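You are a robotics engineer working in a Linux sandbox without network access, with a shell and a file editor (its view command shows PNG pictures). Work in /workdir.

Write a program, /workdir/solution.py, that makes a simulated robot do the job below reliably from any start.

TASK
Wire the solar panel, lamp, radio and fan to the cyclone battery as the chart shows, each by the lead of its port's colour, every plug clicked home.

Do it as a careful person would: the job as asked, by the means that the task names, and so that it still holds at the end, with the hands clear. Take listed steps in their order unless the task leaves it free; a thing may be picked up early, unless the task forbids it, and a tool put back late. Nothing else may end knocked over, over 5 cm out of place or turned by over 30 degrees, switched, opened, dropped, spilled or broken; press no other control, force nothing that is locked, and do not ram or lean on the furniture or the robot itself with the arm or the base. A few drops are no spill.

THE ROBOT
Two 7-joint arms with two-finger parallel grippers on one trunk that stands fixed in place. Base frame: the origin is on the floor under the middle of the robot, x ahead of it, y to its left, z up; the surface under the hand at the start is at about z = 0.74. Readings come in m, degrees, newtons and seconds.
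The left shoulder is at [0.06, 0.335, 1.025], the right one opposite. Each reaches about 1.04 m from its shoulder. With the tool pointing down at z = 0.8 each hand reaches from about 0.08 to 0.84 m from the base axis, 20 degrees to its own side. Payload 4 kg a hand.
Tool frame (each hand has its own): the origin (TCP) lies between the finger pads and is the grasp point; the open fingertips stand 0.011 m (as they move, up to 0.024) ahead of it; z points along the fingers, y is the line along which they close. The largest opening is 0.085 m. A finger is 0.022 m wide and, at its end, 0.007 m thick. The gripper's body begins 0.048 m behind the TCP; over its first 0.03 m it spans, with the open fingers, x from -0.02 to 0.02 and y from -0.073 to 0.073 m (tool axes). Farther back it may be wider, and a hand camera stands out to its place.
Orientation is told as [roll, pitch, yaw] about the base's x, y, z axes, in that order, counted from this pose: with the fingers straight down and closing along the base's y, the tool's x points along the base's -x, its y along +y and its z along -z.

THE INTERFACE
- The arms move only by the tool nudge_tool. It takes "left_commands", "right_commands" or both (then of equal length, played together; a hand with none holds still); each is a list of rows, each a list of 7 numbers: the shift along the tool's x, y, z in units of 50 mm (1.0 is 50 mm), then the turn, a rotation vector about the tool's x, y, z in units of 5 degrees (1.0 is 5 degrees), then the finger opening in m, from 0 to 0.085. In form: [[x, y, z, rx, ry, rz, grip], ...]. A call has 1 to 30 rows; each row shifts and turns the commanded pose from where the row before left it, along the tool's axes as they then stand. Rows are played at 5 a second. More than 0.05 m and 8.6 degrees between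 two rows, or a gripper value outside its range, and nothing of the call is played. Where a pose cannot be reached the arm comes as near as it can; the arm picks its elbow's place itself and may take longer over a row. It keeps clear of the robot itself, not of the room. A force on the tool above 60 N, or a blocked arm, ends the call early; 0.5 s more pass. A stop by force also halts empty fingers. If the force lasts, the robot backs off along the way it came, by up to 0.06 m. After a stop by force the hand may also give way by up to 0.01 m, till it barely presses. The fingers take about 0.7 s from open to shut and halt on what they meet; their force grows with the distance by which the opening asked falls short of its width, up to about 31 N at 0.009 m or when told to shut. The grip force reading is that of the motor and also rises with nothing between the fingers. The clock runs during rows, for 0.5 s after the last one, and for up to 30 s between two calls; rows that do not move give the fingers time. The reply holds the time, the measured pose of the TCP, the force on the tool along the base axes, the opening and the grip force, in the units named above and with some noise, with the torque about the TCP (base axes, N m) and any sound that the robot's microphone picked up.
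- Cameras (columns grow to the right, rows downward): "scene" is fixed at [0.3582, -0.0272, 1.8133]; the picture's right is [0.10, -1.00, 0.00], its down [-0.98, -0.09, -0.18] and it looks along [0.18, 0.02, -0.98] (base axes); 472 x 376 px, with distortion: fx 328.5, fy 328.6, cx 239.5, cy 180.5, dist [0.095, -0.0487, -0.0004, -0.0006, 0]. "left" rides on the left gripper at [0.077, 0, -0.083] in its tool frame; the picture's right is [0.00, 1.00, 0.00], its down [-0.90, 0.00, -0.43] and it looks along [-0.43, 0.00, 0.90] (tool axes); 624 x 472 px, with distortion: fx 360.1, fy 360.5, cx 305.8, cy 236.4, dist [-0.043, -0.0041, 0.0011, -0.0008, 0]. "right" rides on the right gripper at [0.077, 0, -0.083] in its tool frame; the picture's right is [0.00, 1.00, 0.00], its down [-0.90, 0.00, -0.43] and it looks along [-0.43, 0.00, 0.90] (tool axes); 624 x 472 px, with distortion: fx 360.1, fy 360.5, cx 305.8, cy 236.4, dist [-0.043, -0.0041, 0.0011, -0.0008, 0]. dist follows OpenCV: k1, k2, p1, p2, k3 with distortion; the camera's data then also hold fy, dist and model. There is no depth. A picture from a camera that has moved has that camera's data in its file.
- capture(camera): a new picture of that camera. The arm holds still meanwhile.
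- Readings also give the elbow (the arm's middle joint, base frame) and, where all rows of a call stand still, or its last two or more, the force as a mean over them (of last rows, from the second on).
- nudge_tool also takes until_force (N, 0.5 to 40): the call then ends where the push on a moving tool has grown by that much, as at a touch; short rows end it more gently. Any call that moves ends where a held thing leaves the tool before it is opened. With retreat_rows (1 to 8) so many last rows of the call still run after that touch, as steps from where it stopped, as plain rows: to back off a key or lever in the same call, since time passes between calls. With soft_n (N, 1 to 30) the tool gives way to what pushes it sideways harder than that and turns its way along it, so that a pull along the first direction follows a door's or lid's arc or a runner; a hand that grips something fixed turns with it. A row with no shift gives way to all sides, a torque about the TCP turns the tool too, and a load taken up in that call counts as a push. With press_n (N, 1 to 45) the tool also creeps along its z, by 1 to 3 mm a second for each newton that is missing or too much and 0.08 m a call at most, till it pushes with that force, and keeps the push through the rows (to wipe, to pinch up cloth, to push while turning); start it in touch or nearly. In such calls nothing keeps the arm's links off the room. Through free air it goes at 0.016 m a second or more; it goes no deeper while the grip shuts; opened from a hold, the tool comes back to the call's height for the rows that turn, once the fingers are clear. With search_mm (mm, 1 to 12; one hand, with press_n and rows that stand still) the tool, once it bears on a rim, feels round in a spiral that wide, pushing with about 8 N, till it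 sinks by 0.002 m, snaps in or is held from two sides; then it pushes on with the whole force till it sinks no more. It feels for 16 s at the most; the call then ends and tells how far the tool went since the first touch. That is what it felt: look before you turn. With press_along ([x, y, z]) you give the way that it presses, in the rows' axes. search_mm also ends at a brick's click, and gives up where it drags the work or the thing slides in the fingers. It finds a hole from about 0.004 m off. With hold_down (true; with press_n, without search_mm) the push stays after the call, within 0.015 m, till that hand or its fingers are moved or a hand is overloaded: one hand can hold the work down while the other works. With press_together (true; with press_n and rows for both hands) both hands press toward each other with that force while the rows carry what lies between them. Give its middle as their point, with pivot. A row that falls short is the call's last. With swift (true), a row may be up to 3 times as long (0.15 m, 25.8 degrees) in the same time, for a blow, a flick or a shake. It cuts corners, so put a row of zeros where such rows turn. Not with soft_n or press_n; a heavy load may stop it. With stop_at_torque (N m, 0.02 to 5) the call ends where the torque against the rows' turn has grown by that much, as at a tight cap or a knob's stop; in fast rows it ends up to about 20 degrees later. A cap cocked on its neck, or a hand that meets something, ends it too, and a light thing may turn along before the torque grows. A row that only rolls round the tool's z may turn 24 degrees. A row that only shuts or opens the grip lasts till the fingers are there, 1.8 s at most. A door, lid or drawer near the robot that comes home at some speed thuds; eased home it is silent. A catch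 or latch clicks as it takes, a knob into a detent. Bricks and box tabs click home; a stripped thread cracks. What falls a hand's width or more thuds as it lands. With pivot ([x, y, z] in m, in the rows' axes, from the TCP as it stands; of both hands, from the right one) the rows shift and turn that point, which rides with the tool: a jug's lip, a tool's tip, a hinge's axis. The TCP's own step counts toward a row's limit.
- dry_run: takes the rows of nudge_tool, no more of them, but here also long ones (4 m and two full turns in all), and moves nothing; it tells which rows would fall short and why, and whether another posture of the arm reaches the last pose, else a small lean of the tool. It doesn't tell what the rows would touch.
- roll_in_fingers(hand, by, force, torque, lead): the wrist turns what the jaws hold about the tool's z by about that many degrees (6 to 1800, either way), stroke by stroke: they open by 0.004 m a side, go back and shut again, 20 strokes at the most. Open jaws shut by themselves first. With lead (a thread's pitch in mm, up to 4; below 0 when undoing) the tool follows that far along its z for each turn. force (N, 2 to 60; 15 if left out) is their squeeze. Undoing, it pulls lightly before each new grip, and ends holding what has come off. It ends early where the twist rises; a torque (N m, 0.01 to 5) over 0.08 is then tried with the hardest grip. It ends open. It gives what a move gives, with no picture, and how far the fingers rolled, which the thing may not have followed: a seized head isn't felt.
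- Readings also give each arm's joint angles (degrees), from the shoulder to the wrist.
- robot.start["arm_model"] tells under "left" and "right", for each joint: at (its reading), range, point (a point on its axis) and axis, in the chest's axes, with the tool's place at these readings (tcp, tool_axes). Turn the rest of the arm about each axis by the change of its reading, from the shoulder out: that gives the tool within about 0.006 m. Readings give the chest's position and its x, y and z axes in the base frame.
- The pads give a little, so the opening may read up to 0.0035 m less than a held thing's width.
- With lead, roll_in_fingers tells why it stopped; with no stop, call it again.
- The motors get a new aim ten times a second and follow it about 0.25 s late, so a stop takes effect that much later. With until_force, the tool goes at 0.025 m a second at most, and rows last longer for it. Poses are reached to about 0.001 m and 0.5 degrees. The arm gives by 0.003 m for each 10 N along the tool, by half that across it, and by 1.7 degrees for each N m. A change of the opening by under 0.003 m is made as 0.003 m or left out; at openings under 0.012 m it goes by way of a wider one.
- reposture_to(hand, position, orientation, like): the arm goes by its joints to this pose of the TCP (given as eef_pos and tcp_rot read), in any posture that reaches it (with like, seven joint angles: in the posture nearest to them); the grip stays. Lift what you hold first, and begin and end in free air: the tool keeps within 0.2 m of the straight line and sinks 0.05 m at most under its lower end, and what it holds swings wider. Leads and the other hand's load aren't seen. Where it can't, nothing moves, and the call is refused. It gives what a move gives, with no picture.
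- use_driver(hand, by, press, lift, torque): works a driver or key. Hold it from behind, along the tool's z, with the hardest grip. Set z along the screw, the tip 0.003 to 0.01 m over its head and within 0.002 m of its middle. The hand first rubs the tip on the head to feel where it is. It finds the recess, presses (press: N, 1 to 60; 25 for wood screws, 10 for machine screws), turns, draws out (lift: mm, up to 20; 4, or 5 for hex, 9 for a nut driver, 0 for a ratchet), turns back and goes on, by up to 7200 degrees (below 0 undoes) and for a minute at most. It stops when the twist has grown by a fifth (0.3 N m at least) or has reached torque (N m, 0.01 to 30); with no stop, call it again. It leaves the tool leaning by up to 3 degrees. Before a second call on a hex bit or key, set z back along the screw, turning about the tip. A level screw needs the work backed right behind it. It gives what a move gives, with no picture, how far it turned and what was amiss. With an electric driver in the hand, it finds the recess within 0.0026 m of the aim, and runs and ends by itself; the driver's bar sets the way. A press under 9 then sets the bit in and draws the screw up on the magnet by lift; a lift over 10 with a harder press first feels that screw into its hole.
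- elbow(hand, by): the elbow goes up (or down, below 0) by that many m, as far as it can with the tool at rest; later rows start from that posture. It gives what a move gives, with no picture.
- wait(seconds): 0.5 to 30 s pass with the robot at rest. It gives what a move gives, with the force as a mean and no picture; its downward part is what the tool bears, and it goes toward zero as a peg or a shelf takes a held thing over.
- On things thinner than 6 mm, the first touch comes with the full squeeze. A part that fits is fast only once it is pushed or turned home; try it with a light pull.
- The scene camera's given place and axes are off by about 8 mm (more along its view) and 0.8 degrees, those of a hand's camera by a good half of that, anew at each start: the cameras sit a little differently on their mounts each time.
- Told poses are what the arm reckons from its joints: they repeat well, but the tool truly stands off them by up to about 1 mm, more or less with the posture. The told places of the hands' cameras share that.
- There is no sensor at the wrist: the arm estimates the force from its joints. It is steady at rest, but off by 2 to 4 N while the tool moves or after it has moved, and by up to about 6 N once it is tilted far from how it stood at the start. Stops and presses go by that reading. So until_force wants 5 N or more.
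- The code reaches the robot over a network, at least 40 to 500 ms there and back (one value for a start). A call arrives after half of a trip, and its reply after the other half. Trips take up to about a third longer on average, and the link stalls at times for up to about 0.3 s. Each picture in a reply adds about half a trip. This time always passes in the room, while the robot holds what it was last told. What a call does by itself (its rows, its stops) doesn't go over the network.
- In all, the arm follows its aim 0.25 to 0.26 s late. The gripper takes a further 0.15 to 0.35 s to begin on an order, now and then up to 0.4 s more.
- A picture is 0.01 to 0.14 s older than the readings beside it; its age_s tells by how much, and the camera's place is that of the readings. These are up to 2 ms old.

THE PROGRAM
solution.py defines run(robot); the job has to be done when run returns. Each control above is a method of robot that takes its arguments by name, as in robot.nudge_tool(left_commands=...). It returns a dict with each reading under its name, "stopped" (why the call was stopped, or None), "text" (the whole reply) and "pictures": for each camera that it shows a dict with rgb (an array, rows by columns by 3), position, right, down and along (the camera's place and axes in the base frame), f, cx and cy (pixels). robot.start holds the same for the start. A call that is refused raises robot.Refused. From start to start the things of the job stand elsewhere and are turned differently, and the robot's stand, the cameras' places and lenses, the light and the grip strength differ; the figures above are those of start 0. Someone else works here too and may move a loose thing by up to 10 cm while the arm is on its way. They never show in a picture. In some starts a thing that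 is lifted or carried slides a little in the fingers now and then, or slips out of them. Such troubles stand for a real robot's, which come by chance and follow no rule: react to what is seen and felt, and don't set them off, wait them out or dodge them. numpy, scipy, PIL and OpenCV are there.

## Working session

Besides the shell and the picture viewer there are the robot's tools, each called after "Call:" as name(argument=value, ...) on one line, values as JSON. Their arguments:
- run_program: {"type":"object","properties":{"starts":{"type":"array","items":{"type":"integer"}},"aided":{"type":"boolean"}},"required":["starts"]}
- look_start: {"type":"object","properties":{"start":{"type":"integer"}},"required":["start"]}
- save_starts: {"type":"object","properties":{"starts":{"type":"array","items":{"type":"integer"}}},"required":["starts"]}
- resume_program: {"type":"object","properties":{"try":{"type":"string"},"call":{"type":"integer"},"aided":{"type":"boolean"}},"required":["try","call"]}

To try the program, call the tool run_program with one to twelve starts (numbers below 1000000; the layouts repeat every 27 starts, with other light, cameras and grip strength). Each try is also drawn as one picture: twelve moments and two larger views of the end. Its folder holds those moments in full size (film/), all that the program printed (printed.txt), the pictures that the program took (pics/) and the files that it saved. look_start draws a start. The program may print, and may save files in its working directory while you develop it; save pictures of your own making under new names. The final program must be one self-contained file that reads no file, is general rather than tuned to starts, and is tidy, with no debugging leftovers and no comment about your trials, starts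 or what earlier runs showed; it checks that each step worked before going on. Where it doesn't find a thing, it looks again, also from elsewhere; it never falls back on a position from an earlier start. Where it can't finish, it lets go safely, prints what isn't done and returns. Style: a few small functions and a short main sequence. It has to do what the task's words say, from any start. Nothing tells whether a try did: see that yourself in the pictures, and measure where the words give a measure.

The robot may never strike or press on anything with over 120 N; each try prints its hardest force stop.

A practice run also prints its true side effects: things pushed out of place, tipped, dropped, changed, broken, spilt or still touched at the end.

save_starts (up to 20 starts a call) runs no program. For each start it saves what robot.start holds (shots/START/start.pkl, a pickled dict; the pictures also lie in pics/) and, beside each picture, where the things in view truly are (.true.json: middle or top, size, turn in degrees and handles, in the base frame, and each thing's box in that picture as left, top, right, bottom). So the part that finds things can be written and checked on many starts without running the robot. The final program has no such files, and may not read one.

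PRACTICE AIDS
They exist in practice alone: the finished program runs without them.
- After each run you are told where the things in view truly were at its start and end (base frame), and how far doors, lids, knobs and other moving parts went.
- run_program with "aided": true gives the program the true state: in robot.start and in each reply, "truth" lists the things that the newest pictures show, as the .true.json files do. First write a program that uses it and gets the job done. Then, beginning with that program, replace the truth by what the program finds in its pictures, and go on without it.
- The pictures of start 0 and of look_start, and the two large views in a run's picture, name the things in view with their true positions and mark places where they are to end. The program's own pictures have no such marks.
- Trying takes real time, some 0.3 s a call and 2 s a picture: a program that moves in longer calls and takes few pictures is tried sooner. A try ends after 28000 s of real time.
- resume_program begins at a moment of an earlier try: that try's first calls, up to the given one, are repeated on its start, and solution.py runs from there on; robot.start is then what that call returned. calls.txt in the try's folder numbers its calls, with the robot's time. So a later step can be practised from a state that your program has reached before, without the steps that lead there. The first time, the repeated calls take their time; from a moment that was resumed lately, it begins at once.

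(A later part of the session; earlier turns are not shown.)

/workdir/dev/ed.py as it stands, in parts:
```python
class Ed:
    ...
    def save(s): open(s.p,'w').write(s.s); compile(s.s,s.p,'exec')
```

Call:
run_program(starts=[2010,2011,2012,2013,2014,2015,2016,2017,2018])

```text
start 2010: the program ran to its end; ended at 734 s after 398 calls; force stops 0; side effects: none; picture: runs/030_start2010/film.png
truly, at the start (base frame, m): red lead middle [0.3, 0.243, 0.743]; red plug middle [0.395, 0.076, 0.746], turned -98.0 degrees; red plug middle [0.427, 0.386, 0.746], turned -98.0 degrees; yellow lead middle [0.325, 0.198, 0.743]; yellow plug middle [0.383, 0.125, 0.746], turned -108.0 degrees; yellow plug middle [0.405, 0.233, 0.746], turned -108.0 degrees; blue lead middle [0.332, -0.103, 0.743]; blue plug middle [0.367, -0.01, 0.746], turned -58.0 degrees; blue plug middle [0.424, -0.122, 0.746], turned -58.0 degrees; green lead middle [0.277, -0.145, 0.742]; green plug middle [0.35, 0.037, 0.746], turned -75.0 degrees; green plug middle [0.421, -0.277, 0.746], turned -75.0 degrees; storm lamp middle [0.54, 0.229, 0.827], turned -85.0 degrees; storm radio middle [0.527, -0.151, 0.808], turned -104.0 degrees; cyclone battery middle [0.544, 0.058, 0.835], turned -86.0 degrees; solar panel middle [0.538, 0.39, 0.862], turned -92.0 degrees
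truly, at the end (base frame, m): red lead middle [0.376, 0.23, 0.755]; red plug middle [0.477, 0.076, 0.782], turned -86.0 degrees; red plug middle [0.49, 0.39, 0.781], turned -90.0 degrees; yellow lead middle [0.41, 0.179, 0.777]; yellow plug middle [0.473, 0.123, 0.782], turned -87.0 degrees; yellow plug middle [0.49, 0.232, 0.782], turned -90.0 degrees; blue plug middle [0.484, -0.018, 0.782], turned -85.0 degrees; green lead middle [0.375, -0.136, 0.756]; green plug middle [0.48, 0.03, 0.782], turned -86.0 degrees; green plug middle [0.491, -0.295, 0.782], turned -90.0 degrees; solar panel middle [0.556, 0.39, 0.862], turned -90.0 degrees; battery fan middle [0.556, -0.295, 0.838], turned -90.0 degrees
All eight plugs are home.

start 2011: the program ran to its end; ended at 800 s after 403 calls; force stops 0; side effects: none; picture: runs/030_start2011/film.png
truly, at the start (base frame, m): red lead middle [0.475, 0.269, 0.744]; red plug middle [0.605, 0.133, 0.746], turned -82.0 degrees; red plug middle [0.559, 0.441, 0.746], turned -81.0 degrees; yellow lead middle [0.49, 0.223, 0.745]; yellow plug middle [0.566, 0.176, 0.746], turned -89.0 degrees; yellow plug middle [0.56, 0.269, 0.747], turned -96.0 degrees; blue lead middle [0.496, -0.057, 0.743]; blue plug middle [0.583, -0.009, 0.746], turned -98.0 degrees; blue plug middle [0.554, -0.13, 0.746], turned -98.0 degrees; green lead middle [0.437, -0.112, 0.743]; green plug middle [0.54, 0.055, 0.746], turned -85.0 degrees; green plug middle [0.558, -0.266, 0.746], turned -85.0 degrees; storm radio middle [0.69, -0.1, 0.808], turned -103.0 degrees; storm lamp middle [0.699, 0.279, 0.827], turned -97.0 degrees; solar panel middle [0.679, 0.447, 0.862], turned -78.0 degrees; battery fan middle [0.687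, -0.252, 0.838], turned -93.0 degrees
truly, at the end (base frame, m): red lead middle [0.548, 0.281, 0.761]; red plug middle [0.64, 0.123, 0.782], turned -90.0 degrees; red plug middle [0.64, 0.456, 0.781], turned -90.0 degrees; yellow lead middle [0.569, 0.225, 0.769]; yellow plug middle [0.64, 0.171, 0.782], turned -90.0 degrees; yellow plug middle [0.641, 0.274, 0.782], turned -90.0 degrees; blue lead middle [0.569, -0.04, 0.776]; blue plug middle [0.64, 0.029, 0.782], turned -90.0 degrees; blue plug middle [0.641, -0.111, 0.782], turned -90.0 degrees; green lead middle [0.531, -0.088, 0.756]; green plug middle [0.639, 0.076, 0.781], turned -90.0 degrees; green plug middle [0.64, -0.252, 0.782], turned -91.0 degrees; solar panel middle [0.706, 0.456, 0.862], turned -90.0 degrees
All eight plugs are home.

start 2012: the program ran to its end; ended at 897 s after 484 calls; force stops 0; side effects: none; picture: runs/030_start2012/film.png
truly, at the start (base frame, m): red lead middle [0.23, 0.239, 0.743]; red plug middle [0.333, 0.077, 0.747], turned -95.0 degrees; red plug middle [0.349, 0.388, 0.746], turned -95.0 degrees; yellow lead middle [0.323, 0.112, 0.743]; yellow plug middle [0.404, 0.066, 0.746], turned -86.0 degrees; yellow plug middle [0.384, 0.174, 0.746], turned -86.0 degrees; blue lead middle [0.276, -0.05, 0.743]; blue plug middle [0.373, -0.031, 0.746], turned -116.0 degrees; blue plug middle [0.309, -0.138, 0.746], turned -115.0 degrees; green lead middle [0.261, -0.137, 0.743]; green plug middle [0.391, 0.01, 0.746], turned -95.0 degrees; green plug middle [0.354, -0.309, 0.746], turned -95.0 degrees; storm lamp middle [0.481, 0.229, 0.827], turned -95.0 degrees; storm radio middle [0.477, -0.137, 0.808], turned -82.0 degrees; cyclone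 battery middle [0.496, 0.057, 0.835], turned -90.0 degrees; solar panel middle [0.496, 0.367, 0.862], turned -91.0 degrees
truly, at the end (base frame, m): red lead middle [0.324, 0.219, 0.755]; red plug middle [0.431, 0.08, 0.782], turned -89.0 degrees; red plug middle [0.441, 0.368, 0.782], turned -90.0 degrees; yellow lead middle [0.364, 0.18, 0.772]; yellow plug middle [0.431, 0.127, 0.782], turned -89.0 degrees; yellow plug middle [0.441, 0.228, 0.782], turned -91.0 degrees; blue lead middle [0.362, -0.073, 0.775]; blue plug middle [0.431, -0.013, 0.782], turned -90.0 degrees; blue plug middle [0.44, -0.131, 0.782], turned -90.0 degrees; green lead middle [0.327, -0.13, 0.756]; green plug middle [0.431, 0.034, 0.782], turned -90.0 degrees; green plug middle [0.44, -0.296, 0.782], turned -90.0 degrees; solar panel middle [0.506, 0.368, 0.862], turned -90.0 degrees; battery fan middle [0.506, -0.296, 0.838], turned -90.0 degrees; storm lamp middle [0.506, 0.228, 0.827], turned -90.0 degrees
All eight plugs are home.

start 2013: the program ran to its end; ended at 737 s after 353 calls; force stops 0; side effects: none; picture: runs/030_start2013/film.png
truly, at the start (base frame, m): red lead middle [0.355, 0.163, 0.743]; red plug middle [0.493, 0.012, 0.746], turned -83.0 degrees; red plug middle [0.443, 0.319, 0.746], turned -83.0 degrees; yellow lead middle [0.375, 0.119, 0.743]; yellow plug middle [0.463, 0.086, 0.746], turned -77.0 degrees; yellow plug middle [0.426, 0.19, 0.746], turned -77.0 degrees; blue lead middle [0.371, -0.173, 0.743]; blue plug middle [0.43, -0.094, 0.746], turned -74.0 degrees; blue plug middle [0.453, -0.217, 0.746], turned -74.0 degrees; green lead middle [0.307, -0.164, 0.738]; green plug middle [0.41, 0.002, 0.746], turned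 -85.0 degrees; green plug middle [0.427, -0.317, 0.746], turned -85.0 degrees; storm lamp middle [0.588, 0.19, 0.827], turned -92.0 degrees
truly, at the end (base frame, m): red lead middle [0.427, 0.199, 0.757]; red plug middle [0.533, 0.032, 0.782], turned -89.0 degrees; red plug middle [0.54, 0.344, 0.782], turned -90.0 degrees; yellow lead middle [0.465, 0.136, 0.775]; yellow plug middle [0.532, 0.079, 0.782], turned -89.0 degrees; yellow plug middle [0.541, 0.19, 0.782], turned -90.0 degrees; blue lead middle [0.465, -0.128, 0.776]; blue plug middle [0.534, -0.062, 0.782], turned -89.0 degrees; blue plug middle [0.541, -0.192, 0.782], turned -90.0 degrees; green lead middle [0.427, -0.177, 0.756]; green plug middle [0.533, -0.015, 0.782], turned -89.0 degrees; green plug middle [0.541, -0.337, 0.782], turned -90.0 degrees; battery fan middle [0.606, -0.338, 0.838], turned -90.0 degrees; solar panel middle [0.606, 0.344, 0.862], turned -90.0 degrees
All eight plugs are home.

start 2014: the program ran to its end; ended at 673 s after 388 calls; force stops 0; side effects: none; picture: runs/030_start2014/film.png
truly, at the start (base frame, m): red lead middle [0.386, 0.138, 0.743]; red plug middle [0.47, -0.034, 0.746], turned -102.0 degrees; red plug middle [0.521, 0.274, 0.746], turned -102.0 degrees; yellow lead middle [0.428, 0.038, 0.743]; yellow plug middle [0.521, 0.039, 0.746], turned -56.0 degrees; yellow plug middle [0.45, 0.123, 0.746], turned -56.0 degrees; blue lead middle [0.437, -0.185, 0.743]; blue plug middle [0.511, -0.12, 0.746], turned -86.0 degrees; blue plug middle [0.509, -0.245, 0.746], turned -86.0 degrees; green lead middle [0.368, -0.243, 0.742]; green plug middle [0.465, -0.073, 0.746], turned -83.0 degrees; green plug middle [0.493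, -0.393, 0.746], turned -83.0 degrees; storm radio middle [0.63, -0.244, 0.808], turned -97.0 degrees; battery fan middle [0.641, -0.388, 0.838], turned -89.0 degrees; storm lamp middle [0.646, 0.125, 0.827], turned -85.0 degrees
truly, at the end (base frame, m): red lead middle [0.479, 0.123, 0.756]; red plug middle [0.589, -0.026, 0.782], turned -90.0 degrees; red plug middle [0.591, 0.279, 0.782], turned -89.0 degrees; yellow lead middle [0.518, 0.074, 0.775]; yellow plug middle [0.59, 0.021, 0.782], turned -89.0 degrees; yellow plug middle [0.591, 0.127, 0.782], turned -90.0 degrees; blue lead middle [0.517, -0.183, 0.777]; blue plug middle [0.59, -0.12, 0.782], turned -90.0 degrees; blue plug middle [0.591, -0.249, 0.782], turned -90.0 degrees; green lead middle [0.478, -0.23, 0.756]; green plug middle [0.59, -0.073, 0.782], turned -90.0 degrees; green plug middle [0.59, -0.388, 0.782], turned -89.0 degrees; battery fan middle [0.656, -0.388, 0.838], turned -90.0 degrees
All eight plugs are home.

start 2015: the program ran to its end; ended at 627 s after 371 calls; force stops 0; side effects: none; picture: runs/030_start2015/film.png
truly, at the start (base frame, m): red lead middle [0.379, 0.2, 0.742]; red plug middle [0.449, 0.021, 0.746], turned -107.0 degrees; red plug middle [0.526, 0.323, 0.746], turned -107.0 degrees; yellow lead middle [0.464, 0.154, 0.743]; yellow plug middle [0.542, 0.101, 0.746], turned -90.0 degrees; yellow plug middle [0.531, 0.211, 0.746], turned -91.0 degrees; blue lead middle [0.465, -0.151, 0.743]; blue plug middle [0.515, -0.066, 0.746], turned -68.0 degrees; blue plug middle [0.552, -0.186, 0.746], turned -68.0 degrees; green lead middle [0.361, -0.176, 0.737]; green plug middle [0.481, -0.023, 0.746], turned -91.0 degrees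; green plug middle [0.464, -0.34, 0.746], turned -91.0 degrees; storm radio middle [0.65, -0.198, 0.808], turned -85.0 degrees; cyclone battery middle [0.647, -0.003, 0.835], turned -95.0 degrees; battery fan middle [0.649, -0.348, 0.838], turned -96.0 degrees; storm lamp middle [0.651, 0.173, 0.827], turned -88.0 degrees
truly, at the end (base frame, m): red lead middle [0.475, 0.18, 0.756]; red plug middle [0.584, 0.026, 0.782], turned -95.0 degrees; red plug middle [0.591, 0.33, 0.782], turned -90.0 degrees; yellow lead middle [0.516, 0.126, 0.776]; yellow plug middle [0.588, 0.073, 0.782], turned -94.0 degrees; yellow plug middle [0.591, 0.175, 0.782], turned -90.0 degrees; blue lead middle [0.512, -0.132, 0.775]; blue plug middle [0.576, -0.068, 0.782], turned -95.0 degrees; blue plug middle [0.591, -0.196, 0.782], turned -90.0 degrees; green lead middle [0.479, -0.183, 0.756]; green plug middle [0.58, -0.021, 0.782], turned -95.0 degrees; green plug middle [0.591, -0.351, 0.782], turned -90.0 degrees; battery fan middle [0.656, -0.351, 0.838], turned -90.0 degrees; solar panel middle [0.656, 0.33, 0.862], turned -90.0 degrees
All eight plugs are home.

start 2016: the program ran to its end; ended at 785 s after 437 calls; force stops 0; side effects: none; picture: runs/030_start2016/film.png
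truly, at the start (base frame, m): red lead middle [0.213, 0.018, 0.74]; red plug middle [0.317, -0.144, 0.747], turned -92.0 degrees; red plug middle [0.33, 0.171, 0.746], turned -94.0 degrees; yellow lead middle [0.317, -0.025, 0.743]; yellow plug middle [0.395, -0.077, 0.746], turned -90.0 degrees; yellow plug middle [0.383, 0.032, 0.746], turned -90.0 degrees; blue lead middle [0.272, -0.262, 0.745]; blue plug middle [0.337, -0.192, 0.746], turned -81.0 degrees; blue plug middle [0.351, -0.305, 0.746], turned -74.0 degrees; green lead middle [0.278, -0.268, 0.743]; green plug middle [0.402, -0.116, 0.746], turned -90.0 degrees; green plug middle [0.385, -0.436, 0.746], turned -99.0 degrees; storm lamp middle [0.484, 0.081, 0.827], turned -97.0 degrees; cyclone battery middle [0.505, -0.1, 0.835], turned -90.0 degrees; wiring chart middle [0.794, -0.1, 1.005], turned -90.0 degrees; storm radio middle [0.488, -0.281, 0.808], turned -94.0 degrees
truly, at the end (base frame, m): red lead middle [0.334, 0.077, 0.754]; red plug middle [0.439, -0.076, 0.781], turned -90.0 degrees; red plug middle [0.44, 0.235, 0.782], turned -90.0 degrees; yellow lead middle [0.367, 0.024, 0.775]; yellow plug middle [0.438, -0.029, 0.782], turned -89.0 degrees; yellow plug middle [0.441, 0.077, 0.782], turned -91.0 degrees; blue lead middle [0.367, -0.226, 0.77]; blue plug middle [0.44, -0.17, 0.782], turned -90.0 degrees; blue plug middle [0.441, -0.283, 0.782], turned -90.0 degrees; green lead middle [0.346, -0.277, 0.762]; green plug middle [0.44, -0.123, 0.782], turned -90.0 degrees; green plug middle [0.44, -0.428, 0.782], turned -89.0 degrees; battery fan middle [0.506, -0.428, 0.838], turned -90.0 degrees; storm radio middle [0.506, -0.283, 0.808], turned -90.0 degrees; solar panel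 middle [0.506, 0.235, 0.862], turned -90.0 degrees
All eight plugs are home.

start 2017: the program ran to its end; ended at 749 s after 415 calls; force stops 0; side effects: none; picture: runs/030_start2017/film.png
truly, at the start (base frame, m): red lead middle [0.423, 0.088, 0.743]; red plug middle [0.536, -0.067, 0.746], turned -92.0 degrees; red plug middle [0.533, 0.244, 0.746], turned -92.0 degrees; yellow lead middle [0.445, 0.05, 0.743]; yellow plug middle [0.534, 0.02, 0.746], turned -75.0 degrees; yellow plug middle [0.494, 0.123, 0.746], turned -75.0 degrees; blue lead middle [0.408, -0.226, 0.743]; blue plug middle [0.489, -0.169, 0.746], turned -92.0 degrees; blue plug middle [0.474, -0.293, 0.746], turned -92.0 degrees; green lead middle [0.362, -0.3, 0.739]; green plug middle [0.475, -0.14, 0.746], turned -88.0 degrees; green plug middle [0.473, -0.46, 0.746], turned -88.0 degrees; storm lamp middle [0.639, 0.073, 0.827], turned -96.0 degrees; cyclone battery middle [0.634, -0.099, 0.835], turned -85.0 degrees; solar panel middle [0.634, 0.228, 0.862], turned -85.0 degrees; storm radio middle [0.632, -0.289, 0.808], turned -93.0 degrees
truly, at the end (base frame, m): red lead middle [0.47, 0.073, 0.756]; red plug middle [0.566, -0.081, 0.781], turned -86.0 degrees; red plug middle [0.591, 0.23, 0.782], turned -90.0 degrees; yellow lead middle [0.506, 0.02, 0.775]; yellow plug middle [0.563, -0.034, 0.782], turned -85.0 degrees; yellow plug middle [0.59, 0.07, 0.782], turned -90.0 degrees; blue lead middle [0.509, -0.236, 0.776]; blue plug middle [0.575, -0.174, 0.782], turned -86.0 degrees; blue plug middle [0.591, -0.29, 0.782], turned -90.0 degrees; green lead middle [0.466, -0.283, 0.757]; green plug middle [0.571, -0.127, 0.783], turned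 -85.0 degrees; green plug middle [0.591, -0.429, 0.782], turned -90.0 degrees; battery fan middle [0.656, -0.429, 0.838], turned -90.0 degrees
All eight plugs are home.

start 2018: the program ran to its end; ended at 781 s after 401 calls; force stops 0; side effects: none; picture: runs/030_start2018/film.png
truly, at the start (base frame, m): red lead middle [0.328, 0.272, 0.743]; red plug middle [0.409, 0.098, 0.746], turned -103.0 degrees; red plug middle [0.466, 0.404, 0.746], turned -103.0 degrees; yellow lead middle [0.319, 0.091, 0.743]; yellow plug middle [0.405, 0.055, 0.746], turned -79.0 degrees; yellow plug middle [0.372, 0.16, 0.746], turned -78.0 degrees; blue lead middle [0.371, -0.117, 0.743]; blue plug middle [0.427, -0.035, 0.746], turned -71.0 degrees; blue plug middle [0.455, -0.157, 0.746], turned -71.0 degrees; green lead middle [0.329, -0.146, 0.743]; green plug middle [0.444, 0.013, 0.746], turned -89.0 degrees; green plug middle [0.436, -0.309, 0.746], turned -89.0 degrees; storm radio middle [0.581, -0.15, 0.808], turned -86.0 degrees; cyclone battery middle [0.594, 0.045, 0.835], turned -91.0 degrees; battery fan middle [0.597, -0.293, 0.838], turned -95.0 degrees; storm lamp middle [0.581, 0.205, 0.827], turned -90.0 degrees
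truly, at the end (base frame, m): red lead middle [0.44, 0.217, 0.761]; red plug middle [0.529, 0.07, 0.782], turned -90.0 degrees; red plug middle [0.541, 0.376, 0.782], turned -90.0 degrees; yellow lead middle [0.462, 0.165, 0.769]; yellow plug middle [0.53, 0.117, 0.782], turned -91.0 degrees; yellow plug middle [0.54, 0.205, 0.782], turned -90.0 degrees; blue lead middle [0.46, -0.087, 0.775]; blue plug middle [0.526, -0.024, 0.782], turned -91.0 degrees; blue plug middle [0.541, -0.147, 0.782], turned -90.0 degrees; green lead middle [0.423, -0.136, 0.756]; green plug middle [0.528, 0.023, 0.781], turned -91.0 degrees; green plug middle [0.54, -0.296, 0.782], turned -90.0 degrees; solar panel middle [0.606, 0.376, 0.862], turned -90.0 degrees; battery fan middle [0.606, -0.296, 0.838], turned -90.0 degrees
All eight plugs are home.
```

```bash
cd /workdir; for s in 2010 2011 2012 2013 2014 2015 2016 2017 2018; do echo "== $s"; cat runs/030_start$s/printed.txt; done; ls runs/030_start2010 runs/030_start2010/film; ls runs/030_start2010/pics | tail -30; grep -n "print(" solution.py
```

```text
== 2010
All eight plugs are home.
== 2011
All eight plugs are home.
== 2012
All eight plugs are home.
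== 2013
All eight plugs are home.
== 2014
All eight plugs are home.
== 2015
All eight plugs are home.
== 2016
All eight plugs are home.
== 2017
All eight plugs are home.
== 2018
All eight plugs are home.
runs/030_start2010:
calls.txt
film
film.png
pics
printed.txt
solution.py

runs/030_start2010/film:
00_0s.png
01_38s.png
02_65s.png
03_100s.png
04_131s.png
05_185s.png
06_232s.png
07_322s.png
08_398s.png
09_548s.png
10_644s.png
11_734s.png
367_right.json
367_right.png
369_right.json
369_right.png
376_right.json
376_right.png
389_right.json
389_right.png
392_right.json
392_right.png
396_right.json
396_right.png
402_right.json
402_right.png
414_right.json
414_right.png
419_right.json
419_right.png
423_right.json
423_right.png
427_right.json
427_right.png
431_right.json
431_right.png
435_right.json
435_right.png
439_right.json
439_right.png
446_left.json
446_left.png
776:            print(trouble)
792:    print("Not done: " + ", ".join(undone) if undone else "All eight plugs are home.")
```

View /workdir/runs/030_start2010/film.png

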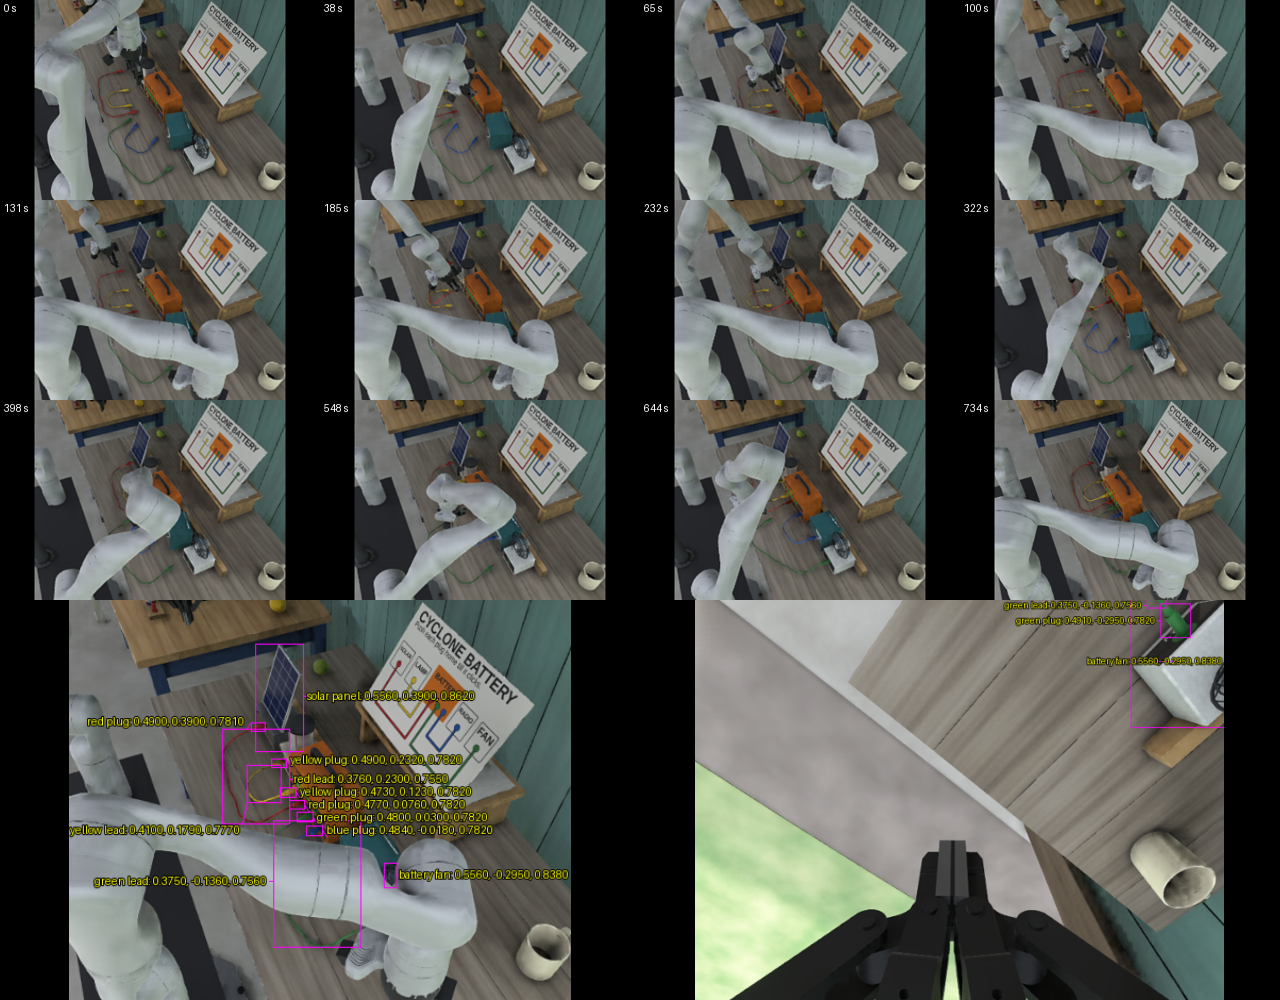

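```bash
cd /workdir; mkdir -p out; python3 - <<'E'
from PIL import Image, ImageDraw
names=['419_right','423_right','427_right','431_right','435_right','439_right']
im=Image.new('RGB',(624*3,472*2))
for i,n in enumerate(names):
    p=Image.open(f'runs/030_start2010/pics/{n}.png').convert('RGB')
    ImageDraw.Draw(p).text((5,5),n,fill=(255,255,0))
    im.paste(p,(624*(i%3),472*(i//3)))
im.save('out/end2010.png')
E
tail -45 runs/030_start2010/calls.txt; cmp solution.py runs/030_start2010/solution.py && cmp solution.py runs/029_start2001/solution.py && echo same; sed -n 745,792p solution.py; for s in 2001 2002 2003 2004 2005 2006 2007 2008 2009; do echo "== $s"; cat runs/029_start$s/printed.txt; done
```

```text
354 660.6 s nudge_tool
355 662.1 s nudge_tool
356 664.5 s nudge_tool
357 666.1 s nudge_tool
358 667.7 s nudge_tool
359 669.2 s nudge_tool
360 670.8 s nudge_tool
361 672.4 s nudge_tool
362 674.0 s nudge_tool
363 675.8 s nudge_tool
364 677.2 s nudge_tool
365 677.5 s capture
366 679.0 s nudge_tool
367 681.8 s nudge_tool
368 683.1 s nudge_tool
369 683.4 s capture
370 685.0 s nudge_tool
371 687.5 s nudge_tool
372 689.0 s nudge_tool
373 689.2 s capture
374 690.8 s nudge_tool
375 692.8 s nudge_tool
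376 694.2 s nudge_tool
377 694.4 s capture
378 696.1 s nudge_tool
379 698.7 s nudge_tool
380 700.0 s nudge_tool
381 700.3 s capture
382 701.9 s nudge_tool
383 703.7 s nudge_tool
384 705.1 s nudge_tool
385 705.4 s capture
386 706.9 s nudge_tool
387 708.9 s nudge_tool
388 710.3 s nudge_tool
389 710.6 s capture
390 712.1 s nudge_tool
391 714.3 s nudge_tool
392 718.9 s reposture_to
393 723.4 s reposture_to
394 725.6 s nudge_tool
395 726.0 s capture
396 727.6 s nudge_tool
397 729.6 s nudge_tool
398 734.0 s reposture_to
same
    held = pick(bench, arm, plug, port.colour, tilt)
    place = arm.tool
    try:
        line_up(bench, arm, held, port)
        insert(arm, port, tilt)
    except Trouble:
        put_back(bench, arm, place)
        raise
    port.filled = True
    arm.let_go()


# ---------------------------------------------------------------- the job

def prepare(bench):
    find_ports(bench)
    for arm in bench.arms[::-1]:
        calibrate(bench, arm)


def stand_clear(bench):
    for arm in bench.arms:
        bench.park(arm)


def run(robot):
    def works(step, *arguments):
        try:
            step(bench, *arguments)
            return True
        except (Trouble, robot.Refused) as trouble:
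            print(trouble)
            return False

    bench = Bench(robot)
    works(stand_clear)
    ready = any(works(prepare) for _ in range(3))
    for first in range(0, 18, 6):
        if ready and not all(port.filled for port in bench.ports):
            for port in bench.ports:
                for attempt in range(first, first + 6):
                    if not port.filled:
                        works(plug_in, port, attempt)
            for port in bench.ports[::-1]:
                works(examine, port)
    works(stand_clear)
    undone = [str(port) for port in bench.ports if not port.filled] if ready else ["every port"]
    print("Not done: " + ", ".join(undone) if undone else "All eight plugs are home.")
== 2001
All eight plugs are home.
== 2002
All eight plugs are home.
== 2003
All eight plugs are home.
== 2004
All eight plugs are home.
== 2005
All eight plugs are home.
== 2006
All eight plugs are home.
== 2007
the left hand did not get there: stopped in row 5 (left hand): the held thing left the tool
the right hand did not get there: stopped in row 4 (right hand): the held thing left the tool
All eight plugs are home.
== 2008
All eight plugs are home.
== 2009
the fingers did not get a clean hold of the lead
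the plug has shifted in the fingers, or the red port of the battery is out of sight
the left hand did not get there: stopped in row 7 (left hand): the held thing left the tool
All eight plugs are home.
```

View /workdir/out/end2010.png

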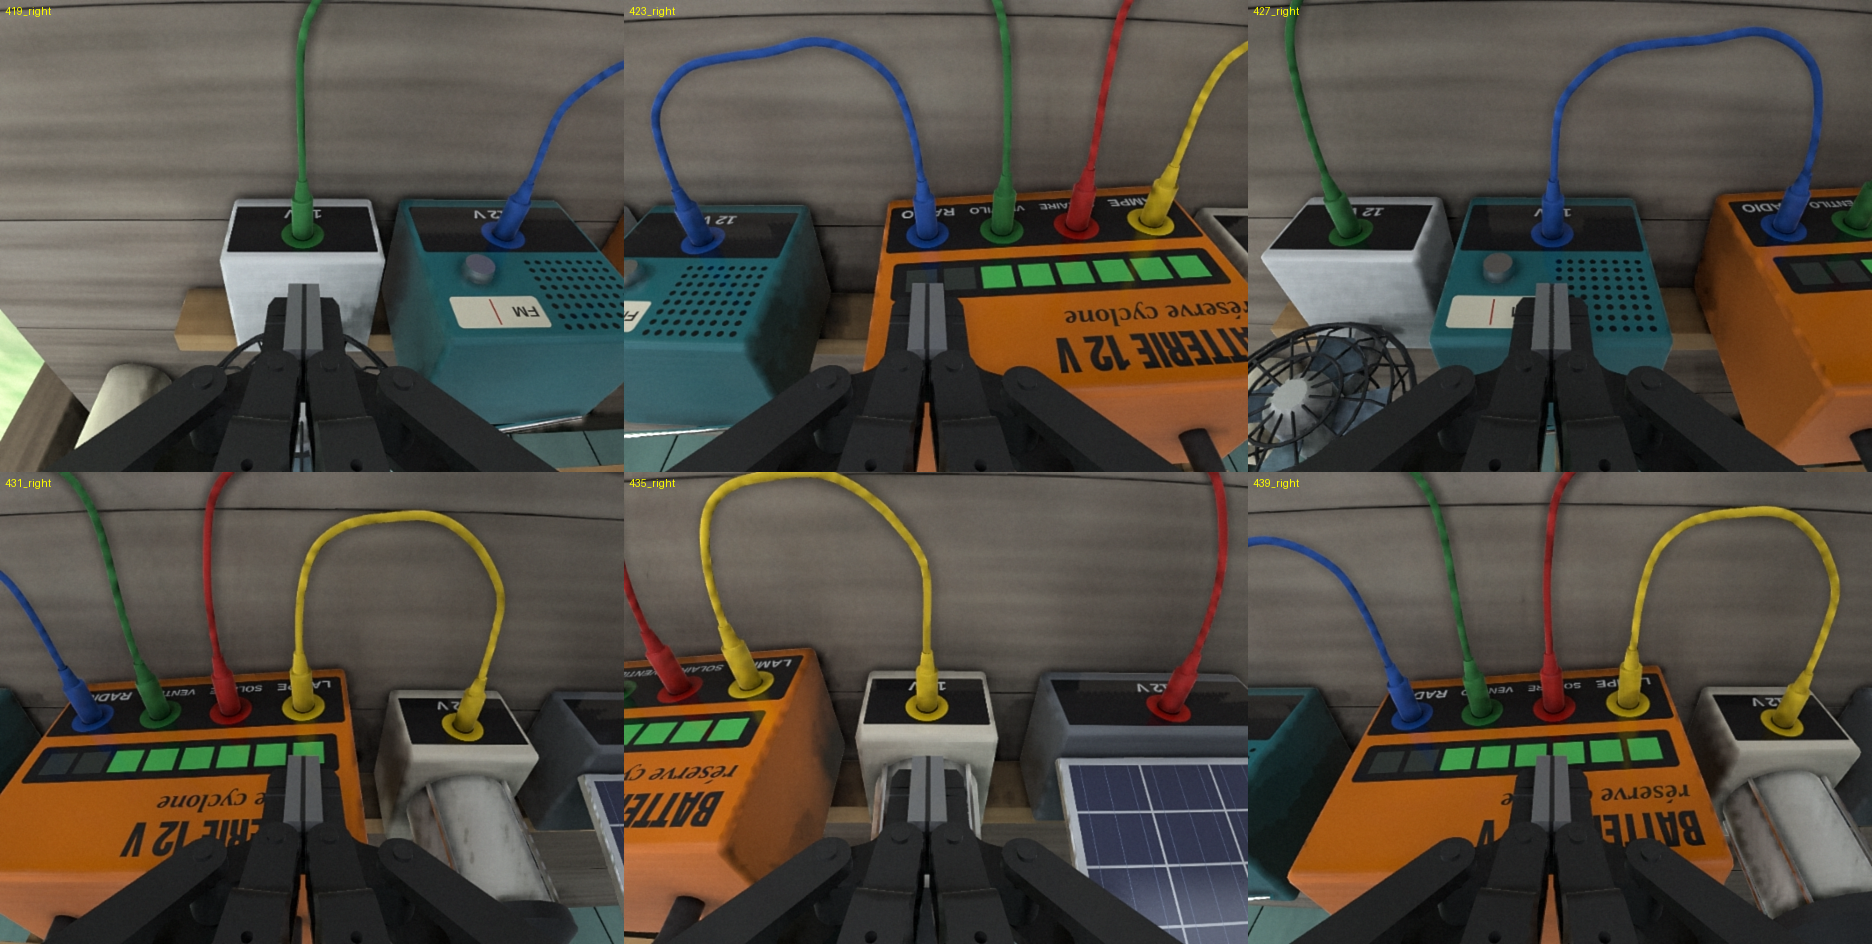

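Call:
run_program(starts=[2019,2020,2021,2022,2023,2024,2025,2026,2027])

```text
start 2019: the program ran to its end; ended at 662 s after 395 calls; force stops 0; side effects: none; picture: runs/031_start2019/film.png
truly, at the start (base frame, m): red lead middle [0.354, 0.091, 0.743]; red plug middle [0.451, -0.076, 0.746], turned -98.0 degrees; red plug middle [0.48, 0.235, 0.746], turned -98.0 degrees; yellow lead middle [0.401, 0.005, 0.743]; yellow plug middle [0.488, -0.028, 0.746], turned -77.0 degrees; yellow plug middle [0.452, 0.076, 0.746], turned -77.0 degrees; blue lead middle [0.357, -0.239, 0.743]; blue plug middle [0.412, -0.157, 0.746], turned -71.0 degrees; blue plug middle [0.442, -0.278, 0.746], turned -70.0 degrees; green lead middle [0.304, -0.295, 0.739]; green plug middle [0.376, -0.113, 0.746], turned -75.0 degrees; green plug middle [0.45, -0.425, 0.746], turned -75.0 degrees; storm lamp middle [0.573, 0.065, 0.827], turned -98.0 degrees; cyclone battery middle [0.584, -0.103, 0.835], turned -89.0 degrees; solar panel middle [0.605, 0.235, 0.862], turned -90.0 degrees; storm radio middle [0.59, -0.284, 0.808], turned -85.0 degrees
truly, at the end (base frame, m): red lead middle [0.421, 0.075, 0.755]; red plug middle [0.518, -0.081, 0.782], turned -88.0 degrees; red plug middle [0.54, 0.235, 0.782], turned -90.0 degrees; yellow lead middle [0.455, 0.016, 0.776]; yellow plug middle [0.516, -0.034, 0.782], turned -88.0 degrees; yellow plug middle [0.54, 0.058, 0.782], turned -90.0 degrees; blue lead middle [0.455, -0.232, 0.775]; blue plug middle [0.52, -0.175, 0.782], turned -88.0 degrees; blue plug middle [0.54, -0.282, 0.781], turned -89.0 degrees; green lead middle [0.419, -0.289, 0.757]; green plug middle [0.519, -0.128, 0.783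], turned -88.0 degrees; green plug middle [0.54, -0.449, 0.782], turned -90.0 degrees; battery fan middle [0.606, -0.449, 0.838], turned -90.0 degrees; storm radio middle [0.606, -0.282, 0.808], turned -90.0 degrees
All eight plugs are home.

start 2020: the program ran to its end; ended at 669 s after 404 calls; force stops 0; side effects: none; picture: runs/031_start2020/film.png
truly, at the start (base frame, m): red lead middle [0.362, 0.207, 0.743]; red plug middle [0.484, 0.059, 0.746], turned -88.0 degrees; red plug middle [0.463, 0.37, 0.746], turned -88.0 degrees; yellow lead middle [0.373, 0.204, 0.743]; yellow plug middle [0.426, 0.127, 0.746], turned -112.0 degrees; yellow plug middle [0.455, 0.233, 0.746], turned -112.0 degrees; blue lead middle [0.394, -0.04, 0.743]; blue plug middle [0.49, -0.015, 0.746], turned -112.0 degrees; blue plug middle [0.431, -0.125, 0.746], turned -112.0 degrees; green lead middle [0.378, -0.13, 0.743]; green plug middle [0.494, 0.029, 0.746], turned -89.0 degrees; green plug middle [0.485, -0.293, 0.746], turned -89.0 degrees; storm lamp middle [0.576, 0.237, 0.827], turned -78.0 degrees; cyclone battery middle [0.605, 0.05, 0.835], turned -90.0 degrees; storm radio middle [0.581, -0.151, 0.808], turned -88.0 degrees; solar panel middle [0.603, 0.392, 0.862], turned -91.0 degrees
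truly, at the end (base frame, m): red lead middle [0.432, 0.231, 0.755]; red plug middle [0.54, 0.074, 0.782], turned -90.0 degrees; red plug middle [0.54, 0.392, 0.782], turned -90.0 degrees; yellow lead middle [0.47, 0.184, 0.775]; yellow plug middle [0.539, 0.121, 0.782], turned -90.0 degrees; yellow plug middle [0.541, 0.246, 0.782], turned -90.0 degrees; blue lead middle [0.468, -0.087, 0.775]; blue plug middle [0.54, -0.021, 0.782], turned -90.0 degrees; blue plug middle [0.541, -0.152, 0.782], turned -90.0 degrees; green lead middle [0.431, -0.134, 0.757]; green plug middle [0.54, 0.027, 0.782], turned -91.0 degrees; green plug middle [0.541, -0.297, 0.782], turned -90.0 degrees; solar panel middle [0.606, 0.392, 0.862], turned -90.0 degrees; battery fan middle [0.606, -0.297, 0.838], turned -90.0 degrees
All eight plugs are home.

start 2021: the program ran to its end; ended at 898 s after 419 calls; force stops 0; side effects: none; picture: runs/031_start2021/film.png
truly, at the start (base frame, m): red lead middle [0.286, 0.243, 0.743]; red plug middle [0.377, 0.074, 0.746], turned -99.0 degrees; red plug middle [0.416, 0.383, 0.746], turned -100.0 degrees; yellow lead middle [0.348, 0.168, 0.743]; yellow plug middle [0.439, 0.146, 0.746], turned -69.0 degrees; yellow plug middle [0.39, 0.245, 0.746], turned -69.0 degrees; blue lead middle [0.324, -0.104, 0.743]; blue plug middle [0.403, -0.045, 0.746], turned -90.0 degrees; blue plug middle [0.391, -0.169, 0.746], turned -90.0 degrees; green lead middle [0.274, -0.146, 0.742]; green plug middle [0.361, 0.03, 0.746], turned -79.0 degrees; green plug middle [0.409, -0.288, 0.746], turned -79.0 degrees; storm lamp middle [0.55, 0.224, 0.827], turned -92.0 degrees; storm radio middle [0.521, -0.148, 0.808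], turned -86.0 degrees; solar panel middle [0.528, 0.371, 0.862], turned -86.0 degrees; cyclone battery middle [0.543, 0.047, 0.835], turned -88.0 degrees
truly, at the end (base frame, m): red lead middle [0.374, 0.219, 0.756]; red plug middle [0.477, 0.068, 0.782], turned -88.0 degrees; red plug middle [0.491, 0.375, 0.782], turned -90.0 degrees; yellow lead middle [0.411, 0.171, 0.776]; yellow plug middle [0.475, 0.115, 0.782], turned -88.0 degrees; yellow plug middle [0.491, 0.223, 0.782], turned -90.0 degrees; blue lead middle [0.412, -0.089, 0.775]; blue plug middle [0.48, -0.026, 0.781], turned -89.0 degrees; blue plug middle [0.491, -0.147, 0.782], turned -89.0 degrees; green lead middle [0.371, -0.137, 0.756]; green plug middle [0.478, 0.021, 0.782], turned -88.0 degrees; green plug middle [0.49, -0.294, 0.782], turned -92.0 degrees; solar panel middle [0.556, 0.375, 0.862], turned -90.0 degrees; battery fan middle [0.556, -0.294, 0.838], turned -90.0 degrees
All eight plugs are home.

start 2022: the program ran to its end; ended at 611 s after 379 calls; force stops 0; side effects: none; picture: runs/031_start2022/film.png
truly, at the start (base frame, m): red lead middle [0.26, 0.257, 0.741]; red plug middle [0.344, 0.085, 0.746], turned -102.0 degrees; red plug middle [0.396, 0.392, 0.746], turned -102.0 degrees; yellow lead middle [0.353, 0.202, 0.743]; yellow plug middle [0.408, 0.126, 0.746], turned -110.0 degrees; yellow plug middle [0.434, 0.233, 0.746], turned -110.0 degrees; blue lead middle [0.34, -0.158, 0.743]; blue plug middle [0.384, -0.069, 0.746], turned -63.0 degrees; blue plug middle [0.429, -0.186, 0.746], turned -63.0 degrees; green lead middle [0.278, -0.089, 0.742]; green plug middle [0.437, 0.026, 0.746], turned -107.0 degrees; green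 plug middle [0.33, -0.277, 0.746], turned -107.0 degrees; storm radio middle [0.547, -0.154, 0.808], turned -100.0 degrees; cyclone battery middle [0.555, 0.05, 0.835], turned -90.0 degrees; battery fan middle [0.541, -0.3, 0.838], turned -90.0 degrees; storm lamp middle [0.551, 0.214, 0.827], turned -86.0 degrees
truly, at the end (base frame, m): red lead middle [0.382, 0.229, 0.756]; red plug middle [0.489, 0.074, 0.782], turned -90.0 degrees; red plug middle [0.49, 0.389, 0.782], turned -91.0 degrees; yellow lead middle [0.417, 0.168, 0.775]; yellow plug middle [0.49, 0.12, 0.782], turned -90.0 degrees; yellow plug middle [0.49, 0.216, 0.782], turned -90.0 degrees; blue lead middle [0.418, -0.09, 0.776]; blue plug middle [0.488, -0.021, 0.782], turned -90.0 degrees; blue plug middle [0.49, -0.16, 0.782], turned -91.0 degrees; green lead middle [0.381, -0.135, 0.756]; green plug middle [0.49, 0.027, 0.781], turned -91.0 degrees; green plug middle [0.49, -0.3, 0.782], turned -90.0 degrees; solar panel middle [0.555, 0.388, 0.862], turned -91.0 degrees; battery fan middle [0.556, -0.301, 0.838], turned -90.0 degrees
All eight plugs are home.

start 2023: the program ran to its end; ended at 694 s after 402 calls; force stops 0; side effects: none; picture: runs/031_start2023/film.png
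truly, at the start (base frame, m): red lead middle [0.293, 0.21, 0.743]; red plug middle [0.423, 0.069, 0.746], turned -85.0 degrees; red plug middle [0.384, 0.378, 0.746], turned -85.0 degrees; yellow lead middle [0.326, 0.148, 0.743]; yellow plug middle [0.418, 0.13, 0.746], turned -67.0 degrees; yellow plug middle [0.365, 0.226, 0.746], turned -67.0 degrees; blue lead middle [0.337, -0.038, 0.745]; blue plug middle [0.441, -0.044, 0.746], turned -126.0 degrees; blue plug middle [0.347, -0.121, 0.747], turned -120.0 degrees; green lead middle [0.328, -0.13, 0.743]; green plug middle [0.415, 0.049, 0.746], turned -82.0 degrees; green plug middle [0.453, -0.288, 0.746], turned -85.0 degrees; storm lamp middle [0.549, 0.234, 0.827], turned -91.0 degrees; storm radio middle [0.53, -0.149, 0.808], turned -96.0 degrees; cyclone battery middle [0.555, 0.05, 0.835], turned -90.0 degrees; solar panel middle [0.541, 0.388, 0.862], turned -90.0 degrees
truly, at the end (base frame, m): red lead middle [0.381, 0.228, 0.756]; red plug middle [0.488, 0.074, 0.782], turned -91.0 degrees; red plug middle [0.491, 0.389, 0.782], turned -90.0 degrees; yellow lead middle [0.418, 0.177, 0.776]; yellow plug middle [0.49, 0.121, 0.782], turned -90.0 degrees; yellow plug middle [0.489, 0.234, 0.782], turned -90.0 degrees; blue lead middle [0.418, -0.086, 0.773]; blue plug middle [0.489, -0.02, 0.781], turned -91.0 degrees; blue plug middle [0.491, -0.152, 0.782], turned -90.0 degrees; green lead middle [0.383, -0.139, 0.757]; green plug middle [0.489, 0.027, 0.783], turned -90.0 degrees; green plug middle [0.49, -0.307, 0.782], turned -91.0 degrees; solar panel middle [0.556, 0.389, 0.862], turned -90.0 degrees; battery fan middle [0.556, -0.308, 0.838], turned -90.0 degrees; storm lamp middle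 [0.556, 0.234, 0.827], turned -90.0 degrees
All eight plugs are home.

start 2024: the program ran to its end; ended at 706 s after 386 calls; force stops 0; side effects: none; picture: runs/031_start2024/film.png
truly, at the start (base frame, m): red lead middle [0.38, 0.185, 0.743]; red plug middle [0.49, 0.027, 0.746], turned -93.0 degrees; red plug middle [0.493, 0.339, 0.746], turned -93.0 degrees; yellow lead middle [0.397, 0.198, 0.743]; yellow plug middle [0.443, 0.117, 0.746], turned -117.0 degrees; yellow plug middle [0.482, 0.22, 0.746], turned -117.0 degrees; blue lead middle [0.379, -0.102, 0.743]; blue plug middle [0.478, -0.091, 0.746], turned -120.0 degrees; blue plug middle [0.404, -0.193, 0.746], turned -120.0 degrees; green lead middle [0.327, -0.2, 0.742]; green plug middle [0.394, -0.015, 0.746], turned -73.0 degrees; green plug middle [0.477, -0.326, 0.746], turned -73.0 degrees; storm radio middle [0.592, -0.187, 0.808], turned -93.0 degrees; battery fan middle [0.598, -0.341, 0.838], turned -99.0 degrees; cyclone battery middle [0.592, 0.009, 0.835], turned -90.0 degrees; storm lamp middle [0.589, 0.184, 0.827], turned -90.0 degrees
truly, at the end (base frame, m): red lead middle [0.424, 0.188, 0.755]; red plug middle [0.526, 0.032, 0.782], turned -90.0 degrees; red plug middle [0.541, 0.345, 0.782], turned -90.0 degrees; yellow lead middle [0.461, 0.134, 0.777]; yellow plug middle [0.526, 0.079, 0.782], turned -90.0 degrees; yellow plug middle [0.541, 0.184, 0.782], turned -90.0 degrees; blue lead middle [0.46, -0.127, 0.776]; blue plug middle [0.525, -0.062, 0.781], turned -90.0 degrees; blue plug middle [0.54, -0.188, 0.782], turned -89.0 degrees; green lead middle [0.426, -0.181, 0.757]; green plug middle [0.526, -0.014, 0.783], turned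 -90.0 degrees; green plug middle [0.541, -0.347, 0.782], turned -90.0 degrees; battery fan middle [0.606, -0.347, 0.838], turned -90.0 degrees; solar panel middle [0.606, 0.345, 0.862], turned -90.0 degrees
All eight plugs are home.

start 2025: the program ran to its end; ended at 690 s after 395 calls; force stops 0; side effects: none; picture: runs/031_start2025/film.png
truly, at the start (base frame, m): red lead middle [0.389, 0.168, 0.743]; red plug middle [0.513, 0.021, 0.746], turned -88.0 degrees; red plug middle [0.488, 0.332, 0.746], turned -88.0 degrees; yellow lead middle [0.442, 0.159, 0.743]; yellow plug middle [0.503, 0.088, 0.746], turned -106.0 degrees; yellow plug middle [0.521, 0.197, 0.746], turned -106.0 degrees; blue lead middle [0.454, -0.162, 0.743]; blue plug middle [0.498, -0.074, 0.746], turned -64.0 degrees; blue plug middle [0.543, -0.191, 0.746], turned -64.0 degrees; green lead middle [0.35, -0.193, 0.73]; green plug middle [0.457, -0.03, 0.746], turned -86.0 degrees; green plug middle [0.463, -0.348, 0.746], turned -87.0 degrees; storm lamp middle [0.62, 0.165, 0.827], turned -80.0 degrees; storm radio middle [0.644, -0.186, 0.808], turned -92.0 degrees; cyclone battery middle [0.641, -0.004, 0.835], turned -91.0 degrees; battery fan middle [0.64, -0.35, 0.838], turned -101.0 degrees
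truly, at the end (base frame, m): red lead middle [0.476, 0.18, 0.756]; red plug middle [0.576, 0.02, 0.782], turned -91.0 degrees; red plug middle [0.591, 0.34, 0.782], turned -90.0 degrees; yellow lead middle [0.511, 0.123, 0.776]; yellow plug middle [0.576, 0.067, 0.782], turned -90.0 degrees; yellow plug middle [0.59, 0.174, 0.782], turned -89.0 degrees; blue lead middle [0.508, -0.131, 0.776]; blue plug middle [0.574, -0.074, 0.782], turned -91.0 degrees; blue plug middle [0.59, -0.186, 0.782], turned -90.0 degrees; green lead middle [0.475, -0.191, 0.757]; green plug middle [0.575, -0.026, 0.782], turned -92.0 degrees; green plug middle [0.589, -0.357, 0.782], turned -91.0 degrees; battery fan middle [0.656, -0.357, 0.838], turned -90.0 degrees; solar panel middle [0.656, 0.34, 0.862], turned -90.0 degrees
All eight plugs are home.

start 2026: the program ran to its end; ended at 660 s after 393 calls; force stops 0; side effects: none; picture: runs/031_start2026/film.png
truly, at the start (base frame, m): red lead middle [0.367, 0.181, 0.743]; red plug middle [0.494, 0.036, 0.746], turned -87.0 degrees; red plug middle [0.464, 0.346, 0.746], turned -87.0 degrees; yellow lead middle [0.374, 0.166, 0.743]; yellow plug middle [0.424, 0.086, 0.746], turned -113.0 degrees; yellow plug middle [0.457, 0.192, 0.746], turned -114.0 degrees; blue lead middle [0.376, -0.126, 0.743]; blue plug middle [0.464, -0.081, 0.746], turned -100.0 degrees; blue plug middle [0.431, -0.202, 0.746], turned -100.0 degrees; green lead middle [0.329, -0.221, 0.742]; green plug middle [0.393, -0.036, 0.746], turned -72.0 degrees; green plug middle [0.48, -0.346, 0.746], turned -72.0 degrees; storm radio middle [0.574, -0.195, 0.808], turned -84.0 degrees; battery fan middle [0.587, -0.348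, 0.838], turned -94.0 degrees; storm lamp middle [0.572, 0.174, 0.827], turned -81.0 degrees; cyclone battery middle [0.605, 0.0, 0.835], turned -90.0 degrees
truly, at the end (base frame, m): red lead middle [0.43, 0.179, 0.756]; red plug middle [0.538, 0.024, 0.782], turned -90.0 degrees; red plug middle [0.54, 0.337, 0.782], turned -90.0 degrees; yellow lead middle [0.468, 0.127, 0.774]; yellow plug middle [0.539, 0.07, 0.782], turned -89.0 degrees; yellow plug middle [0.541, 0.183, 0.782], turned -91.0 degrees; blue lead middle [0.466, -0.13, 0.776]; blue plug middle [0.538, -0.07, 0.782], turned -90.0 degrees; blue plug middle [0.541, -0.191, 0.782], turned -90.0 degrees; green lead middle [0.431, -0.185, 0.756]; green plug middle [0.54, -0.023, 0.782], turned -91.0 degrees; green plug middle [0.541, -0.35, 0.782], turned -90.0 degrees; battery fan middle [0.606, -0.35, 0.838], turned -90.0 degrees; solar panel middle [0.606, 0.337, 0.862], turned -90.0 degrees
All eight plugs are home.

start 2027: the program ran to its end; ended at 730 s after 406 calls; force stops 0; side effects: none; picture: runs/031_start2027/film.png
truly, at the start (base frame, m): red lead middle [0.245, 0.114, 0.729]; red plug middle [0.353, -0.043, 0.746], turned -94.0 degrees; red plug middle [0.355, 0.266, 0.746], turned -92.0 degrees; yellow lead middle [0.348, 0.003, 0.743]; yellow plug middle [0.442, -0.028, 0.746], turned -70.0 degrees; yellow plug middle [0.393, 0.071, 0.746], turned -70.0 degrees; blue lead middle [0.362, -0.178, 0.743]; blue plug middle [0.454, -0.143, 0.746], turned -106.0 degrees; blue plug middle [0.408, -0.259, 0.746], turned -106.0 degrees; green lead middle [0.295, -0.257, 0.743]; green plug middle [0.397, -0.088, 0.746], turned -84.0 degrees; green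 plug middle [0.417, -0.41, 0.746], turned -84.0 degrees; storm lamp middle [0.539, 0.113, 0.827], turned -86.0 degrees; storm radio middle [0.547, -0.238, 0.808], turned -81.0 degrees; cyclone battery middle [0.555, -0.05, 0.835], turned -90.0 degrees; battery fan middle [0.544, -0.395, 0.838], turned -89.0 degrees
truly, at the end (base frame, m): red lead middle [0.379, 0.125, 0.758]; red plug middle [0.49, -0.026, 0.782], turned -90.0 degrees; red plug middle [0.491, 0.275, 0.782], turned -90.0 degrees; yellow lead middle [0.417, 0.077, 0.777]; yellow plug middle [0.49, 0.02, 0.782], turned -89.0 degrees; yellow plug middle [0.49, 0.115, 0.782], turned -90.0 degrees; blue lead middle [0.416, -0.176, 0.776]; blue plug middle [0.49, -0.121, 0.782], turned -90.0 degrees; blue plug middle [0.491, -0.232, 0.782], turned -90.0 degrees; green lead middle [0.38, -0.233, 0.757]; green plug middle [0.49, -0.074, 0.783], turned -89.0 degrees; green plug middle [0.491, -0.395, 0.782], turned -90.0 degrees; battery fan middle [0.556, -0.395, 0.838], turned -90.0 degrees; solar panel middle [0.556, 0.275, 0.862], turned -90.0 degrees
All eight plugs are home.
```

```bash
cd /workdir; cmp solution.py runs/031_start2027/solution.py && echo "same as tried"; grep -nE "open\(|pickle|truth|imwrite|imread|import os|import sys|np\.(load|save)" solution.py; cat runs/031_start20*/printed.txt | sort | uniq -c
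```

```text
same as tried
      9 All eight plugs are home.
```

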